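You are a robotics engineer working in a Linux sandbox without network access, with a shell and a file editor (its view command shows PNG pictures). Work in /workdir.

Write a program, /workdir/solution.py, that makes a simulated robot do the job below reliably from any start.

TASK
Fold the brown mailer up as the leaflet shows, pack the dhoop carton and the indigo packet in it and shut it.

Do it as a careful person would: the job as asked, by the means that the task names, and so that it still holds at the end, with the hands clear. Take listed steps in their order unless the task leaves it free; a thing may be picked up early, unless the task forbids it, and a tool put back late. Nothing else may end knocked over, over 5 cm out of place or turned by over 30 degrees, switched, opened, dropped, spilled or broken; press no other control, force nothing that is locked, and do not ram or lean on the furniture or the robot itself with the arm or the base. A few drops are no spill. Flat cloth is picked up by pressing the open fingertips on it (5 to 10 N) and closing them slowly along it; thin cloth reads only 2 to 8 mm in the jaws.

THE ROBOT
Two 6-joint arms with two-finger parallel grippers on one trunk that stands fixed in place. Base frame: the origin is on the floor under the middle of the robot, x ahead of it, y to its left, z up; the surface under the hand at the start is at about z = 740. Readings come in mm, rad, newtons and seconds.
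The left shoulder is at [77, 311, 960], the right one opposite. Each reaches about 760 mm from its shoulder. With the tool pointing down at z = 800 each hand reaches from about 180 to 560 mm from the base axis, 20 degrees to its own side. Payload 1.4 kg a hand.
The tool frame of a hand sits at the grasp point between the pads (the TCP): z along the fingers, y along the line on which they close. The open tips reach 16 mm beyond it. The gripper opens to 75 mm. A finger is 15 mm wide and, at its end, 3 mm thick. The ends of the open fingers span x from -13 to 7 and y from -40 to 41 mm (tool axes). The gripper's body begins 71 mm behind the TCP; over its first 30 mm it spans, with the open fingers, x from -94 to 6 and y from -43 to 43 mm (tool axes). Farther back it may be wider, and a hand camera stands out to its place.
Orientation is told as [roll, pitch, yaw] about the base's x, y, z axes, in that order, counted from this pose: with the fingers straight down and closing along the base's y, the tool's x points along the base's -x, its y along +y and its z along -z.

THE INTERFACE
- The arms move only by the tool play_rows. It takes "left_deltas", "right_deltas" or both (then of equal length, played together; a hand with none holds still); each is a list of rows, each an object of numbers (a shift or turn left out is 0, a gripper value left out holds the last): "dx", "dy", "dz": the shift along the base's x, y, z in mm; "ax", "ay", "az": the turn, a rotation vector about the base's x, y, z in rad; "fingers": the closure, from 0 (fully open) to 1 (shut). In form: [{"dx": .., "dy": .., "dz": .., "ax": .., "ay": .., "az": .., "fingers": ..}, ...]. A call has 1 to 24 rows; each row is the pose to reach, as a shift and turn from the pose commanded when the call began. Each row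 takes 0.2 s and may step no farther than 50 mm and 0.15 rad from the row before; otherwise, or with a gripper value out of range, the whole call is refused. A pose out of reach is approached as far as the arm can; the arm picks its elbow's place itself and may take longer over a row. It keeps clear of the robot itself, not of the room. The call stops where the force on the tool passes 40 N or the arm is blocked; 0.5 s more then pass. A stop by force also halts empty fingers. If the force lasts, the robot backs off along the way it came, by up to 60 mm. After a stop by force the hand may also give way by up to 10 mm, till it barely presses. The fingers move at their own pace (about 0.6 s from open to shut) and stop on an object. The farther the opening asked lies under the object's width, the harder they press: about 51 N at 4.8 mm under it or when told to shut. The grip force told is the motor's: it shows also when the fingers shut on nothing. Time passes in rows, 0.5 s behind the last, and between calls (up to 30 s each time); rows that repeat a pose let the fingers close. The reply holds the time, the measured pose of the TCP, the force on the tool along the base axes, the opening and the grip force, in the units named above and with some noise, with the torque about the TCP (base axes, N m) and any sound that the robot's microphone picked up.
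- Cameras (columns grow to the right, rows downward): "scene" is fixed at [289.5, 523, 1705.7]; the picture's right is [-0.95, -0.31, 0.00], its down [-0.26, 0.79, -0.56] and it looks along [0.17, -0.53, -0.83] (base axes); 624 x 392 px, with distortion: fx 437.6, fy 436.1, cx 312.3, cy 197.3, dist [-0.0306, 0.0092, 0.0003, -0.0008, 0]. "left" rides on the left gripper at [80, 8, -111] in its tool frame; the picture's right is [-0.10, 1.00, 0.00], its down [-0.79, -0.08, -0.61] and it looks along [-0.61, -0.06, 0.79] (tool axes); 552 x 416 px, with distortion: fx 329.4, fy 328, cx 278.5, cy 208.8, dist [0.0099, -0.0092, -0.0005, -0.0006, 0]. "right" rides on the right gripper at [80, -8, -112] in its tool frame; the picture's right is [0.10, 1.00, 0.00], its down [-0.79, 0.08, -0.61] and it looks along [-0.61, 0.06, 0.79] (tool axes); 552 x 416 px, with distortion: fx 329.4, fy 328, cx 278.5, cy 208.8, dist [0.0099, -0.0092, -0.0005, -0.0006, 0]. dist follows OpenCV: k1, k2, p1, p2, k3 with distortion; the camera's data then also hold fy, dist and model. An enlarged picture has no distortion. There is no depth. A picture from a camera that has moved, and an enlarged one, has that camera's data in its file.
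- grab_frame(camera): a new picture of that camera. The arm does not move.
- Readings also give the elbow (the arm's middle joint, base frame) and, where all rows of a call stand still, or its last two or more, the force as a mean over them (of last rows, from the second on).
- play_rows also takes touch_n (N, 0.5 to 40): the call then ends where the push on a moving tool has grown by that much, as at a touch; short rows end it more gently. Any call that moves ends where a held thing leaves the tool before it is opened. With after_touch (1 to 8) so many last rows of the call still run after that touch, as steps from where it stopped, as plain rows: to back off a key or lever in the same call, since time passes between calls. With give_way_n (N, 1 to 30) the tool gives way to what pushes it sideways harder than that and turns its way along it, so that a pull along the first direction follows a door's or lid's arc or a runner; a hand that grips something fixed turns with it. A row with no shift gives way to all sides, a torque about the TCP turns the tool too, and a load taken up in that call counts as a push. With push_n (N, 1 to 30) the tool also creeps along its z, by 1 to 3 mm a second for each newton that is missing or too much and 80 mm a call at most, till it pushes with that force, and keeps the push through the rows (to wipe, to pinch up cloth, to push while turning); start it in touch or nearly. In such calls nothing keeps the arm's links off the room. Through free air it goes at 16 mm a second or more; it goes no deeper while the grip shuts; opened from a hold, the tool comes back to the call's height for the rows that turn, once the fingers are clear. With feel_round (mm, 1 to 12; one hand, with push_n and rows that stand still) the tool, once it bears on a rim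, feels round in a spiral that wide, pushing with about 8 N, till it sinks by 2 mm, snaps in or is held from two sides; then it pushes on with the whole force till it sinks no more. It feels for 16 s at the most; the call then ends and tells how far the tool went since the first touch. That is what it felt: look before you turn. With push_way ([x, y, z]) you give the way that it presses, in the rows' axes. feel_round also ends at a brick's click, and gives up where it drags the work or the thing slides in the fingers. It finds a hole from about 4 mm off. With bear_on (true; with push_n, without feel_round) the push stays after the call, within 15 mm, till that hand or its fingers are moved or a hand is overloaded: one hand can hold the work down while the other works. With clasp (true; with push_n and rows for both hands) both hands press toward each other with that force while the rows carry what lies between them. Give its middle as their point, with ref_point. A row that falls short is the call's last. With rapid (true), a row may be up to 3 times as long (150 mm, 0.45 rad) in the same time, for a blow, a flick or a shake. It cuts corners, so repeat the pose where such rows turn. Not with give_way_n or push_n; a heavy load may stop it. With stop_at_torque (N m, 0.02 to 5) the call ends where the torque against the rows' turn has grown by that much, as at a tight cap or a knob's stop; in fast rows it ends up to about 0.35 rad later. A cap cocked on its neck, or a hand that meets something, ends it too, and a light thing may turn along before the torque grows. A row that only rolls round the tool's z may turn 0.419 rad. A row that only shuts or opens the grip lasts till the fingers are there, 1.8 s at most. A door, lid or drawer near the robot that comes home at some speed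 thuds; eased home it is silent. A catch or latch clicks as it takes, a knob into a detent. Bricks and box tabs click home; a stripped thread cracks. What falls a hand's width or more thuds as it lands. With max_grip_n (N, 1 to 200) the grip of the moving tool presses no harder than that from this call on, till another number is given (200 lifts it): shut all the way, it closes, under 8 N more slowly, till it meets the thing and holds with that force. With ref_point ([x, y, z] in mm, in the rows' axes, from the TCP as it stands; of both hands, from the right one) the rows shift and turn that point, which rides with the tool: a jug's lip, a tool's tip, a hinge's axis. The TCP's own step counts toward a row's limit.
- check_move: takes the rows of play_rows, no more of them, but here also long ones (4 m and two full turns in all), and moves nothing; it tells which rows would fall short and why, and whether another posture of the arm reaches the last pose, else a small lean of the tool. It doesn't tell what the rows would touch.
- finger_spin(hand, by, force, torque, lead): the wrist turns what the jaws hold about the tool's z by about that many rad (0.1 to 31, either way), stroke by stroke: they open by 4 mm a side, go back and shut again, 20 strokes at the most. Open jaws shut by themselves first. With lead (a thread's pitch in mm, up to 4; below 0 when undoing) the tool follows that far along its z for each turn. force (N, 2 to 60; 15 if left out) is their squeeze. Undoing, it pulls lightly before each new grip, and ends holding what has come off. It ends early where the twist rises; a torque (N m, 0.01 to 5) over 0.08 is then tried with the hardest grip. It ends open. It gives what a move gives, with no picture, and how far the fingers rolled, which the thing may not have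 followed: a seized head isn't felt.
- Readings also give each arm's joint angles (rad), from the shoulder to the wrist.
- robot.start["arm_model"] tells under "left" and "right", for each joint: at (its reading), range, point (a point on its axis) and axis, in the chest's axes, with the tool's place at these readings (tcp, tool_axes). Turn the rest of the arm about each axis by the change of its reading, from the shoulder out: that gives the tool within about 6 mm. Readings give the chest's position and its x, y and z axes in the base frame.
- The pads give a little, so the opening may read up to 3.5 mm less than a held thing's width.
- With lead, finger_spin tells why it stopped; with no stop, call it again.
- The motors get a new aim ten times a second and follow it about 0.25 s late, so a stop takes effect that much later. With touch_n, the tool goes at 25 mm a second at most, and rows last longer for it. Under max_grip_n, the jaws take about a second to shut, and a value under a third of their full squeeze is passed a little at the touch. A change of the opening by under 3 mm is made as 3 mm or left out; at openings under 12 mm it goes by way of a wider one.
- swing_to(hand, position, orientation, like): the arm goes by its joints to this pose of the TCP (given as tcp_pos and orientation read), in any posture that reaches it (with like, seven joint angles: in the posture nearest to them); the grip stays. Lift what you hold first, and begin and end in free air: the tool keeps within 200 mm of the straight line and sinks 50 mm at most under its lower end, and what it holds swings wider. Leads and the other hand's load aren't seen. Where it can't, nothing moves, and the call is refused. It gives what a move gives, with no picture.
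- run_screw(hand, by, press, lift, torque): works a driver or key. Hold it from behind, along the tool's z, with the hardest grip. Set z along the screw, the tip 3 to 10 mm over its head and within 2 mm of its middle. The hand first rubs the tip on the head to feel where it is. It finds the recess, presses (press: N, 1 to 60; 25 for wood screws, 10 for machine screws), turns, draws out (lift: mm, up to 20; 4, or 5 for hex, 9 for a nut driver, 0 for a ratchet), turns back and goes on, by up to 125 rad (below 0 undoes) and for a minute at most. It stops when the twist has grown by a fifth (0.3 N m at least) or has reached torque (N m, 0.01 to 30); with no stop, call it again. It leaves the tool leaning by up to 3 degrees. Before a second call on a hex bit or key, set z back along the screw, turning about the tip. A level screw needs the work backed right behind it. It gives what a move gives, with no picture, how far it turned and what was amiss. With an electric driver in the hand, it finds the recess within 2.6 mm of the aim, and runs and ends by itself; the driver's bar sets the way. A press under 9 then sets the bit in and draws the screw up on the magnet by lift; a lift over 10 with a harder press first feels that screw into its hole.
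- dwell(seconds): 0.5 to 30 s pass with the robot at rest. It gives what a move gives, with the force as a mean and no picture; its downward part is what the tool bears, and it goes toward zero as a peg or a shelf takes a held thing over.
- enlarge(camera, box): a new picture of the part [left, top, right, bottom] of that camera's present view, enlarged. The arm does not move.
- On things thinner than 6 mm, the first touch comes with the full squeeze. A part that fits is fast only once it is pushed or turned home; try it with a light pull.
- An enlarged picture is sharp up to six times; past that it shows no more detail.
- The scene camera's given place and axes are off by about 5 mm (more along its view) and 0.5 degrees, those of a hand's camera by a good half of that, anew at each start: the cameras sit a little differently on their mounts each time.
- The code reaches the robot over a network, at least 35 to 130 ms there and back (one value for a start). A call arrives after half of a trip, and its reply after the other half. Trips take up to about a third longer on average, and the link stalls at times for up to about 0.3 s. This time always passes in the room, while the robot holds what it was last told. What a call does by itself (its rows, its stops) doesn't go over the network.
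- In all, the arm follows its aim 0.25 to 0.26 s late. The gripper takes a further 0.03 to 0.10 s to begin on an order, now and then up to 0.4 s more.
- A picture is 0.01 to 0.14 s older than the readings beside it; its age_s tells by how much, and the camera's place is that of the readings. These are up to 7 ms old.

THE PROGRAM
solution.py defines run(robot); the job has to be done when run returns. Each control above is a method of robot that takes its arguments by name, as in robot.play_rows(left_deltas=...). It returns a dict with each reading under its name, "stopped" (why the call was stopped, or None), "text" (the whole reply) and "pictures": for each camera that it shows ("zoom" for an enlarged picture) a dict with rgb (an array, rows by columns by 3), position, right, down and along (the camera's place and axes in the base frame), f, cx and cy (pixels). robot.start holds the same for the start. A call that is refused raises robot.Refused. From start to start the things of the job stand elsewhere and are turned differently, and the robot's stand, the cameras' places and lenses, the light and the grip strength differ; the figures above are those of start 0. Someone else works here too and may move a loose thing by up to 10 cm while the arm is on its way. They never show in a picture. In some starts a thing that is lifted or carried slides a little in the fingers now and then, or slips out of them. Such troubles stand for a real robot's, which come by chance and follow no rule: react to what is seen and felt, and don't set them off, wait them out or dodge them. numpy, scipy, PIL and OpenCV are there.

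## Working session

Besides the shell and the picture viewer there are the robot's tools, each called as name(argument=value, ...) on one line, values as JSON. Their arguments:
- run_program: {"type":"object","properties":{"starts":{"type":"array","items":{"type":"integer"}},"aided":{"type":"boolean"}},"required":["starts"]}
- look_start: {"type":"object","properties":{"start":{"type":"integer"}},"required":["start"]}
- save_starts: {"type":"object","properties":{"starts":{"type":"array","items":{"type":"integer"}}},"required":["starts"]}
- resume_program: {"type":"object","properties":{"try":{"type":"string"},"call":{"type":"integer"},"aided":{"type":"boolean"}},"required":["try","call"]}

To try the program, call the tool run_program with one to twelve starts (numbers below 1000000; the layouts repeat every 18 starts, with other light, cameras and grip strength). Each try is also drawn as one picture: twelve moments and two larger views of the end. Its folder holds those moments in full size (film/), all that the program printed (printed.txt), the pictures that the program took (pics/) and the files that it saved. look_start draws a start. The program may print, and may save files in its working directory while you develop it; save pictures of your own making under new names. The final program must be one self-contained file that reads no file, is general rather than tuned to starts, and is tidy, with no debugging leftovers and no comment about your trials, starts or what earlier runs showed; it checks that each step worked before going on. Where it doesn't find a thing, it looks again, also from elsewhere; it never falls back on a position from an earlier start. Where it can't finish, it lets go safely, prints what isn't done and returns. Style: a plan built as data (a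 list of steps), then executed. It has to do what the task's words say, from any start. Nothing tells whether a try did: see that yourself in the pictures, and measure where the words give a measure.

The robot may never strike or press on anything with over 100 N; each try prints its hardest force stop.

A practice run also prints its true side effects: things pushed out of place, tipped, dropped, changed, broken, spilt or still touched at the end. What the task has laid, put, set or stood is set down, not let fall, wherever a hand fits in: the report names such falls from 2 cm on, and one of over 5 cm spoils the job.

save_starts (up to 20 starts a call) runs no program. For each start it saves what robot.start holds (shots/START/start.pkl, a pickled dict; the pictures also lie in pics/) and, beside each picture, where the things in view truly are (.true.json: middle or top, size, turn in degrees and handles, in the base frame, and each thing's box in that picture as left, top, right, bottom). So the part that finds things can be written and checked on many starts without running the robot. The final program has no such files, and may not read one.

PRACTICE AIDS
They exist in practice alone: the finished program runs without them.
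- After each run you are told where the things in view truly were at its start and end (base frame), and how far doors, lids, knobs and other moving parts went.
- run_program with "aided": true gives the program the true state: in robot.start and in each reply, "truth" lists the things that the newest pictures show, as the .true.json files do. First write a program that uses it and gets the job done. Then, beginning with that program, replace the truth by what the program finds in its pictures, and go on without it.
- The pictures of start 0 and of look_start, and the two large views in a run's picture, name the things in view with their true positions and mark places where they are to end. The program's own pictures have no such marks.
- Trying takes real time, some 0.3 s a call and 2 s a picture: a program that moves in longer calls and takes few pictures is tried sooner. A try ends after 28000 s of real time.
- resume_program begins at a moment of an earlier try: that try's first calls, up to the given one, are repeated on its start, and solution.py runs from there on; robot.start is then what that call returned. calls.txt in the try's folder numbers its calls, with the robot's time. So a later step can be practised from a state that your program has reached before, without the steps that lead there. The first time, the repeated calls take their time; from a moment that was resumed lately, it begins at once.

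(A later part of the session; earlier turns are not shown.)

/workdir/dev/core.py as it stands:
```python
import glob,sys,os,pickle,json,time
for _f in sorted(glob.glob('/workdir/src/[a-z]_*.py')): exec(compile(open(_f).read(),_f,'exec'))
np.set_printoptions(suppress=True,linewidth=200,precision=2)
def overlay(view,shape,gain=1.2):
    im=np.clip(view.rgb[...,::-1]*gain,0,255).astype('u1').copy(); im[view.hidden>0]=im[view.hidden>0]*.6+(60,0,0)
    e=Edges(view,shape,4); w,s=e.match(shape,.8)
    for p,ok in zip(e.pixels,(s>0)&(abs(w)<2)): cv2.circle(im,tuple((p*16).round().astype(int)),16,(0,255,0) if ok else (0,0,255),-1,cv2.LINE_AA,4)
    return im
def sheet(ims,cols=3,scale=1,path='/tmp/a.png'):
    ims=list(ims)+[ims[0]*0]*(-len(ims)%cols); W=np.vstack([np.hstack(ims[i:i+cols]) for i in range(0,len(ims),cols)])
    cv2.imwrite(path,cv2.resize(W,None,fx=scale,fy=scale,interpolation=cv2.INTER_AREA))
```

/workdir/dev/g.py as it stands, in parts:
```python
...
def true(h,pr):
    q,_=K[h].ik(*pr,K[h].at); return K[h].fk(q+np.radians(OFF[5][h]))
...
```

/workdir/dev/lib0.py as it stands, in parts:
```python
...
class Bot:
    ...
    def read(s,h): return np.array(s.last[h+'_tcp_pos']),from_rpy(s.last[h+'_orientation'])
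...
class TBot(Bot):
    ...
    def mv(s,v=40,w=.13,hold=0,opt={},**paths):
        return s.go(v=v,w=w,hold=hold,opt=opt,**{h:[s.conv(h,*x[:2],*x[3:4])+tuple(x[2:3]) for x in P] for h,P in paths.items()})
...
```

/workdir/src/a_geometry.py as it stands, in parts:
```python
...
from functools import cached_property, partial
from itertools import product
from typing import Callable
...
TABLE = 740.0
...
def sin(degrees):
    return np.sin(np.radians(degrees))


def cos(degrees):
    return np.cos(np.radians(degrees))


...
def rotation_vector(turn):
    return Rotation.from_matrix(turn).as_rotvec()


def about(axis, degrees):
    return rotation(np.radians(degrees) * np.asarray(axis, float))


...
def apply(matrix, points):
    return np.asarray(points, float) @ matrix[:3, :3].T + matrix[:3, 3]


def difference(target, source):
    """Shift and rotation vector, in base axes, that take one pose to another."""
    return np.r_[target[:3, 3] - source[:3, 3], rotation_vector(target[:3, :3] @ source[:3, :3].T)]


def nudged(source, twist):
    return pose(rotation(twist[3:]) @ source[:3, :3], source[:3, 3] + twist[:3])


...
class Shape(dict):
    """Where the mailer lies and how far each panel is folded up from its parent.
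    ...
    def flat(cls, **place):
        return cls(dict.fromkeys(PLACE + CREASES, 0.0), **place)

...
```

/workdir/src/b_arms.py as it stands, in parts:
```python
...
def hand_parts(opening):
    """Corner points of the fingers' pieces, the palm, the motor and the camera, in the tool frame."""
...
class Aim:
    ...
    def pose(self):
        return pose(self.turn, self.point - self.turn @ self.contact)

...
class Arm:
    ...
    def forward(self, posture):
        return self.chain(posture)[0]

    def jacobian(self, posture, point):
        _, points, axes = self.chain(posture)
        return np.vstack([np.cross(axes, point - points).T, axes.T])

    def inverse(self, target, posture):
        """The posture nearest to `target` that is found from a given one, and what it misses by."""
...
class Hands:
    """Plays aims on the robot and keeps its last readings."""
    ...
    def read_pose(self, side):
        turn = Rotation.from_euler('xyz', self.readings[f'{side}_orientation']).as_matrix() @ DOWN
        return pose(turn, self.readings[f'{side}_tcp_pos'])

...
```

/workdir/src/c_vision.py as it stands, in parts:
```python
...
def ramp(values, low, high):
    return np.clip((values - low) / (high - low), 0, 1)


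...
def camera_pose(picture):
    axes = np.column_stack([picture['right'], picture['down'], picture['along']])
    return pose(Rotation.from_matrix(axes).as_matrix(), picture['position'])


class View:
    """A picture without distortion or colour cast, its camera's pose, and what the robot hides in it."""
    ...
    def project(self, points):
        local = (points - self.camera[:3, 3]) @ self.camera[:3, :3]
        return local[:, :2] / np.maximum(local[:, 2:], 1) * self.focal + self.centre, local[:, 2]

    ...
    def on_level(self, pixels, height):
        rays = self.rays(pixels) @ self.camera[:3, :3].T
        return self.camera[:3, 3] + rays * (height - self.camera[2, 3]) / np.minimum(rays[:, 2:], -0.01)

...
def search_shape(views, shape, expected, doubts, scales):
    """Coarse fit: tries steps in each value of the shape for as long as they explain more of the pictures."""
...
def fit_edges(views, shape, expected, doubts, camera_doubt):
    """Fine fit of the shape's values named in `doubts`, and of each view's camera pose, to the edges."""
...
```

View /tmp/a.png

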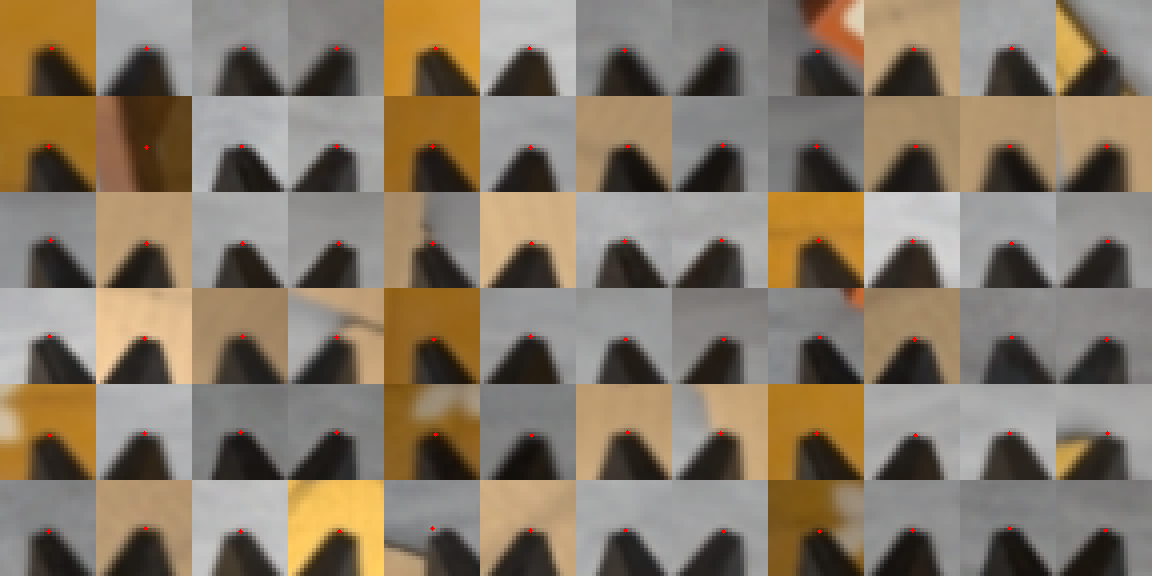

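```bash
cd /workdir && cat > src/d_calibration.py <<'E'
# ---------------------------------------------------------------------------------------------------
# Calibration of the joints' offsets and the cameras' mounts
# ---------------------------------------------------------------------------------------------------

OPEN_TIPS = vec((5.3, 39.3, TIP), (5.3, -39.3, TIP))
JOINT_PLAY = np.radians([0.06, 0.06, 0.08, 0.15, 0.2, 0.2])


@dataclass
class Sighting:
    """A picture of the flat blank: its camera's pose relative to the blank, and the joints as read."""
    side: str
    joints: np.ndarray
    view: View
    blank: Shape
    information: np.ndarray


def fingertips_seen(views, mount):
    """The pixels of the two open fingertips, which stand still and dark in all of a hand's views."""
    light = np.percentile([view.rgb.max(axis=2) for view in views], 70, axis=0)
    local = apply(np.linalg.inv(mount), OPEN_TIPS)
    tips = []
    for column, row in np.round(local[:, :2] / local[:, 2:] * views[0].focal + views[0].centre).astype(int) - 22:
        patch = light[row:row + 44, column:column + 44]
        cover = ramp(patch, *np.array([[0.7, 0.3], [0.3, 0.7]]) @ np.percentile(patch, [50, 3]))
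        widths = cover.sum(axis=1)
        last_clear = min(42, 43 - np.argmax(widths[::-1] < 2))
        top = np.interp(2, widths[last_clear:last_clear + 2], [last_clear, last_clear + 1])
        middles = cover @ np.arange(44) / np.maximum(widths, 1e-3)
        tips.append((column + np.interp(top + 3, np.arange(44), middles), row + top))
    return np.array(tips)


def solve_calibration(arms, mounts, sightings):
    """Returns offsets and mounts by side, the blank's shape, and how badly each sighting agrees."""
    views = {side: [each.view for each in sightings if each.side == side] for side in SIDES}
    tips = {side: fingertips_seen(views[side], mounts[side]) for side in SIDES}
    first = sightings[-1].blank
    doubts = np.r_[np.tile(np.r_[np.radians([1.5, 1, 1, 2, 2, 2.5]), 2, 2, 2.5, np.radians([0.3] * 3)], 2), 99, 99, 99]
    whiteners = []
    for each in sightings:
        play = arms[each.side].jacobian(each.joints, each.view.camera[:3, 3]) * JOINT_PLAY
        whiteners.append(np.linalg.cholesky(np.linalg.inv(play @ play.T + np.linalg.inv(each.information))).T)

    def unpack(values):
        offsets = {side: values[12 * k:][:6] for k, side in enumerate(SIDES)}
        moved = {side: nudged(mounts[side], values[12 * k + 6:][:6]) for k, side in enumerate(SIDES)}
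        return offsets, moved, first.but(**{name: first[name] + d for name, d in zip(('x', 'y', 'yaw'), values[24:])})

    def errors(values):
        offsets, moved, blank = unpack(values)
        result = []
        for each, whitener in zip(sightings, whiteners):
            camera = arms[each.side].forward(each.joints + offsets[each.side]) @ moved[each.side]
            result += [*whitener @ difference(each.blank.ground @ np.linalg.inv(blank.ground) @ camera, each.view.camera)]
        for side in SIDES:
            local, view = apply(np.linalg.inv(moved[side]), OPEN_TIPS), views[side][0]
            result += [*(local[:, :2] / local[:, 2:] * view.focal + view.centre - tips[side]).ravel() / 0.6]
        return np.r_[result, values / doubts]

    solution = least_squares(errors, np.zeros(len(doubts)), x_scale=doubts, loss='soft_l1', f_scale=2)
    return *unpack(solution.x), np.linalg.norm(solution.fun[:6 * len(sightings)].reshape(-1, 6), axis=1)


E
cat > /tmp/t3.py <<'E'
exec(open('/workdir/dev/core.py').read())
print({(pickle.load(open(f'shots/{s}/start.pkl','rb'))['pictures'][c]['f']) for s in range(18) for c in ('left','right')})
for s in (5,7,13):
  Zz=pickle.load(open(f'runs/005_start{s}/cal.pkl','rb')); m=Zz['truth']['brown mailer']; true=Shape.flat(x=m['centre'][0],y=m['centre'][1],yaw=m['yaw']+90)
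  st=pickle.load(open(f'shots/{s}/start.pkl','rb'))
  class R_: start=st
  H=Hands(R_); mounts={side:np.linalg.inv(H.read_pose(side))@camera_pose(st['pictures'][side]) for side in SIDES}
  for fs in (.99,1,1.01):
    S=[]
    for i,d in enumerate(Zz['D']):
        pic=dict(d['pic']); pic['f']*=fs; pic['fy']*=fs
        tool=pose(d['read'][1],d['read'][0]); v=View(pic,camera_pose(pic),[apply(tool,p) for p in hand_parts(75)])
        if fs==1 and i%8==0: print('   mount',(np.linalg.inv(tool)@v.camera)[:3,3],mounts[d['h']][:3,3])
        sh,c=search_shape([v],true,true,dict(x=30,y=30,yaw=8),(16,8,4,2))
        f=fit_edges([v],sh,sh,{},vec(30,30,30,.1,.1,.1))
        if f.quality>.7: S.append(Sighting(d['h'],H.arms[d['h']].inverse(tool,d['q'])[0],v,sh,f.information))
    t0=time.time(); off,mv,bl,e=solve_calibration(H.arms,mounts,S)
    print(s,fs,len(S),'chi',np.sqrt((e**2).mean()/6).round(2),[round(np.sqrt((e[[x.side==h for x in S]]**2).mean()/6),2) for h in SIDES],e.max().round(1),[round(bl[k]-true[k],1) for k in('x','y','yaw')],round(time.time()-t0,1))
    if fs==1:
        for h in SIDES: print('  ',np.degrees(off[h]),difference(mv[h],mounts[h])*(1,1,1,57,57,57))
E
python3 /tmp/t3.py
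```

```text
{329.4}
5 0.99 26 chi 0.9 [np.float64(0.91), np.float64(0.88)] 3.4 [np.float64(-0.7), np.float64(5.8), np.float64(1.1)] 2.1
   mount [  79.95    8.35 -110.5 ] [  78.76    8.4  -110.7 ]
   mount [  79.39    8.38 -110.67] [  78.76    8.4  -110.7 ]
   mount [  79.9    -7.73 -110.74] [  79.98   -7.92 -111.02]
   mount [  80.07   -8.35 -110.88] [  79.98   -7.92 -111.02]
5 1 26 chi 0.82 [np.float64(0.84), np.float64(0.78)] 2.9 [np.float64(0.2), np.float64(5.6), np.float64(1.0)] 2.3
   [-0.67 -0.14  0.6   0.42  1.05  1.51] [ 1.09  0.56 -0.16  0.13 -0.16  0.12]
   [ 1.94  0.    0.03 -2.4   1.56 -1.41] [-1.55  0.16  3.68  0.1  -0.02  0.13]
5 1.01 26 chi 0.81 [np.float64(0.83), np.float64(0.78)] 3.0 [np.float64(0.9), np.float64(5.6), np.float64(1.0)] 1.9
7 0.99 31 chi 0.96 [np.float64(1.04), np.float64(0.87)] 3.6 [np.float64(2.9), np.float64(4.3), np.float64(1.3)] 2.7
   mount [  80.77    8.1  -110.38] [  79.34    8.58 -110.98]
   mount [  79.46    8.73 -110.78] [  79.34    8.58 -110.98]
   mount [  79.67   -8.32 -110.85] [  80.35   -7.79 -110.74]
   mount [  79.53   -8.15 -111.3 ] [  80.35   -7.79 -110.74]
7 1 31 chi 0.86 [np.float64(1.0), np.float64(0.7)] 3.0 [np.float64(3.4), np.float64(4.3), np.float64(1.3)] 2.5
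   [-2.06  0.07  0.94  0.39 -2.14  0.02] [-1.84  1.87  3.18  0.15 -0.45 -0.  ]
   [ 0.54 -0.1   0.31 -2.   -0.31 -1.12] [-2.57  1.49  1.33  0.09  0.07  0.09]
7 1.01 31 chi 0.84 [np.float64(1.02), np.float64(0.64)] 3.4 [np.float64(3.8), np.float64(4.2), np.float64(1.4)] 2.7
13 0.99 32 chi 0.99 [np.float64(1.04), np.float64(0.95)] 4.4 [np.float64(-3.8), np.float64(4.7), np.float64(1.4)] 2.6
   mount [  79.88    8.41 -110.25] [  79.1     7.33 -110.97]
   mount [  79.92    7.96 -110.15] [  79.1     7.33 -110.97]
   mount [  79.77   -8.2  -110.87] [  79.82   -8.16 -110.91]
   mount [  79.89   -7.82 -110.83] [  79.82   -8.16 -110.91]
13 1 32 chi 0.92 [np.float64(0.93), np.float64(0.9)] 4.3 [np.float64(-3.2), np.float64(4.8), np.float64(1.5)] 2.9
   [-1.8   0.31  0.26  1.92 -1.97 -0.59] [ 2.74  0.98  0.11  0.05 -0.38 -0.01]
   [ 0.4   0.71 -0.22 -0.18 -0.94 -5.15] [ 0.9  -0.69 -0.62  0.3   0.03 -0.05]
13 1.01 32 chi 0.91 [np.float64(0.92), np.float64(0.89)] 4.1 [np.float64(-2.8), np.float64(5.2), np.float64(1.6)] 2.8
```

```bash
cd /workdir
cat > src/e_items.py <<'E'
# ---------------------------------------------------------------------------------------------------
# Seeing the things to be packed
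# ---------------------------------------------------------------------------------------------------

@dataclass(frozen=True)
class Item:
    name: str
    size: tuple
    side: str          # where to look for it first
    hues: tuple        # of its wrapper, in degrees
    saturation: float  # the least

    def corners(self, place):
        length, width, height = self.size
        return apply(place, corners((-length / 2, length / 2), (-width / 2, width / 2), (0, height)))


DHOOP = Item('dhoop carton', (95, 45, 18), 'left', (5, 27), 0.6)
INDIGO = Item('indigo packet', (70, 50, 22), 'right', (205, 260), 0.33)
COMPASS = np.array([(cos(angle), sin(angle)) for angle in range(0, 360, 10)])


def lying(x, y, yaw, level=TABLE):
    return pose(about(Z, yaw), (x, y, level))


def find_in_view(view, item, level):
    """The pose of an item that lies flat at the height `level` and shows whole in the view, or None."""
    hue, saturation, value = np.moveaxis(cv2.cvtColor(view.rgb, cv2.COLOR_RGB2HSV), 2, 0)
    wrapper = (hue > item.hues[0]) & (hue < item.hues[1]) & (saturation > item.saturation) & (value > 20)
    wrapper = cv2.morphologyEx((wrapper & (view.hidden == 0)).astype(np.uint8), cv2.MORPH_OPEN, np.ones((3, 3)))
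    pieces = [piece[:, 0] for piece in cv2.findContours(wrapper, cv2.RETR_EXTERNAL, cv2.CHAIN_APPROX_NONE)[0]]
    pieces = sorted((piece for piece in pieces if len(piece) > 25), key=len, reverse=True)[:10]
    best, least = None, 2.5
    for first, second in combinations_with_replacement(pieces, 2):      # a label may cut the colour in two
        pixels = np.vstack([first, second])
        spots = view.on_level(pixels, level + item.size[2] / 2)[:, :2]
        (x, y), sides, angle = cv2.minAreaRect(spots.astype(np.float32))
        if not (0.8 < max(sides) / item.size[0] < 1.6 and 0.8 < min(sides) / item.size[1] < 1.9):
            continue
        extents = (pixels @ COMPASS.T).max(axis=0) + 0.5

        def errors(values):
            model, depth = view.project(item.corners(lying(*values, level)))
            return ((model @ COMPASS.T).max(axis=0) - extents) * depth.mean() / view.focal[0]

        for yaw in (angle, angle + 90):
            fit = least_squares(errors, (x, y, yaw))
            if (error := np.sqrt(np.mean(fit.fun ** 2))) < least:
                best, least = lying(*fit.x, level), error
    return best


E
sed -i 's/from itertools import product/from itertools import combinations_with_replacement, product/' src/a_geometry.py
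cat > /tmp/t4.py <<'E'
exec(open('/workdir/dev/core.py').read())
ims=[]
for s in range(18):
    st=pickle.load(open(f'shots/{s}/start.pkl','rb'))
    class R_: start=st
    H=Hands(R_)
    for side,item in (('left',DHOOP),('right',INDIGO)):
        pic=st['pictures'][side]; tool=H.arms[side].tool; mount=np.linalg.inv(tool)@camera_pose(pic)
        v=View(pic,camera_pose(pic),[apply(tool,p) for p in hand_parts(75)])
        if s<4: print(mount[:3,3],np.degrees(rotation_vector(mount[:3,:3])))
        T={t['name']:t for t in json.load(open(f'shots/{s}/pics/000_{side}.true.json'))['things']}
        t0=time.time(); p=find_in_view(v,item,TABLE)
        im=v.rgb[...,::-1].clip(0,255).astype('u1').copy()
        if p is not None:
            cv2.polylines(im,[cv2.convexHull(v.project(item.corners(p))[0].round().astype('i'))],True,(0,255,0))
        t=T.get(item.name)
        if t or p is not None: print(s,item.name,t and t['box'],t and (t['centre'][:2],t['yaw']),None if p is None else (p[:2,3],np.degrees(np.arctan2(p[1,0],p[0,0])).round()),round(time.time()-t0,2)); ims.append(im)
sheet(ims,5,.6)
E
python3 /tmp/t4.py
```

```text
[  80.52    9.34 -110.38] [-28.47 -31.41  91.8 ]
0 dhoop carton [43, 134, 145, 218] ([397.0, 266.0], -153.0) None 0.02
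[  80.14   -7.86 -110.48] [-30.61 -27.75  81.12]Traceback (most recent call last):
  File "/tmp/t4.py", line 17, in <module>
    if t or p is not None: print(s,item.name,t and t['box'],t and (t['centre'][:2],t['yaw']),None if p is None else (p[:2,3],np.degrees(np.arctan2(p[1,0],p[0,0])).round()),round(time.time()-t0,2)); ims.append(im)
                                                   ~^^^^^^^
KeyError: 'box'
```

View /tmp/a.png

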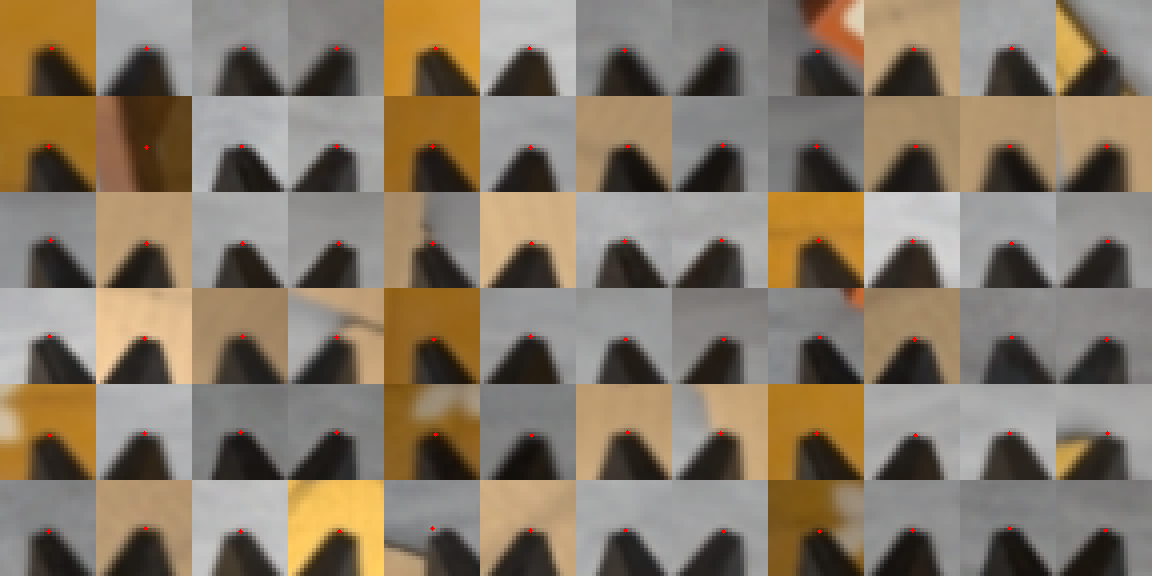

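```bash
cd /workdir && ls -la . src dev
```

```text
.:
total 96
drwxr-xr-x  8 agent agent  4096 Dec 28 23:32 .
drwxr-xr-x 22 root  root   4096 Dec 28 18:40 ..
drwxr-xr-x  2 agent agent  4096 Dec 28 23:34 dev
-rwxr-xr-x  1 agent agent   109 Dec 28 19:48 lg
-rwxr-xr-x  1 agent agent   500 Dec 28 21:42 mk
drwxr-xr-x  2 agent agent  4096 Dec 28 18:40 pics
drwxr-xr-x 53 agent agent  4096 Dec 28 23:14 runs
drwxr-xr-x 20 agent agent  4096 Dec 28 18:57 shots
-rw-r--r--  1 agent agent 44118 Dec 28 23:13 solution.py
drwxr-xr-x  2 agent agent  4096 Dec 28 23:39 src
drwxr-xr-x  3 agent agent  4096 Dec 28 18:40 start0

dev:
total 2076
drwxr-xr-x 2 agent agent    4096 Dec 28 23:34 .
drwxr-xr-x 8 agent agent    4096 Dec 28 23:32 ..
-rw-r--r-- 1 agent agent    9090 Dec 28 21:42 arm.py
-rw-r--r-- 1 agent agent    1317 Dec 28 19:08 blank.py
-rw-r--r-- 1 agent agent    1762 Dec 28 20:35 box.py
-rw-r--r-- 1 agent agent    3457 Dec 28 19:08 cal.py
-rw-r--r-- 1 agent agent    1733 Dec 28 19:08 cal2.py
-rw-r--r-- 1 agent agent     810 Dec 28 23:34 core.py
-rw-r--r-- 1 agent agent    3427 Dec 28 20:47 dry.py
-rw-r--r-- 1 agent agent    1194 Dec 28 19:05 e1.py
-rw-r--r-- 1 agent agent     996 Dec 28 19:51 e10.py
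-rw-r--r-- 1 agent agent     989 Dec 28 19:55 e11.py
-rw-r--r-- 1 agent agent    1529 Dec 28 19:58 e12.py
-rw-r--r-- 1 agent agent    1270 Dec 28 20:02 e13.py
-rw-r--r-- 1 agent agent    1532 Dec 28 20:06 e14.py
-rw-r--r-- 1 agent agent    1737 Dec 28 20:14 e15.py
-rw-r--r-- 1 agent agent    1313 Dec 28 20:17 e16.py
-rw-r--r-- 1 agent agent     945 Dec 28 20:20 e17.py
-rw-r--r-- 1 agent agent    2483 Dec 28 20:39 e18.py
-rw-r--r-- 1 agent agent     511 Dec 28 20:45 e19.py
-rw-r--r-- 1 agent agent    1239 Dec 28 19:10 e2.py
-rw-r--r-- 1 agent agent     829 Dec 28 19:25 e3.py
-rw-r--r-- 1 agent agent    1557 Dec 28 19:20 e4.py
-rw-r--r-- 1 agent agent    1002 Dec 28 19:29 e5.py
-rw-r--r-- 1 agent agent     679 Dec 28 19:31 e6.py
-rw-r--r-- 1 agent agent    1376 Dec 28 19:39 e7.py
-rw-r--r-- 1 agent agent    1133 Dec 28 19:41 e8.py
-rw-r--r-- 1 agent agent    1609 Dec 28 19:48 e9.py
-rw-r--r-- 1 agent agent    2618 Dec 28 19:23 fitcol.py
-rw-r--r-- 1 agent agent    1150 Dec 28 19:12 g.py
-rw-r--r-- 1 agent agent    2919 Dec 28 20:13 geo.py
-rw-r--r-- 1 agent agent    7887 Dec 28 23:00 lib0.py
-rw-r--r-- 1 agent agent    5818 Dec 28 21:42 lib1.py
-rw-r--r-- 1 agent agent     534 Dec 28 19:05 mont.py
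-rw-r--r-- 1 agent agent  798644 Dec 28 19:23 probe_arm.pkl
-rw-r--r-- 1 agent agent 1144320 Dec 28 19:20 probe_body.pkl
-rw-r--r-- 1 agent agent    1018 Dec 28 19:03 rect.py
-rw-r--r-- 1 agent agent     704 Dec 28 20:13 scan.py
-rw-r--r-- 1 agent agent   15387 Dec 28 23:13 seq.py

src:
total 52
drwxr-xr-x 2 agent agent  4096 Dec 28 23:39 .
drwxr-xr-x 8 agent agent  4096 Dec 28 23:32 ..
-rw-r--r-- 1 agent agent  6596 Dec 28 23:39 a_geometry.py
-rw-r--r-- 1 agent agent 10688 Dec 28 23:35 b_arms.py
-rw-r--r-- 1 agent agent 14347 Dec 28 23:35 c_vision.py
-rw-r--r-- 1 agent agent  3427 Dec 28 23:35 d_calibration.py
-rw-r--r-- 1 agent agent  2514 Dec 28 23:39 e_items.py
```

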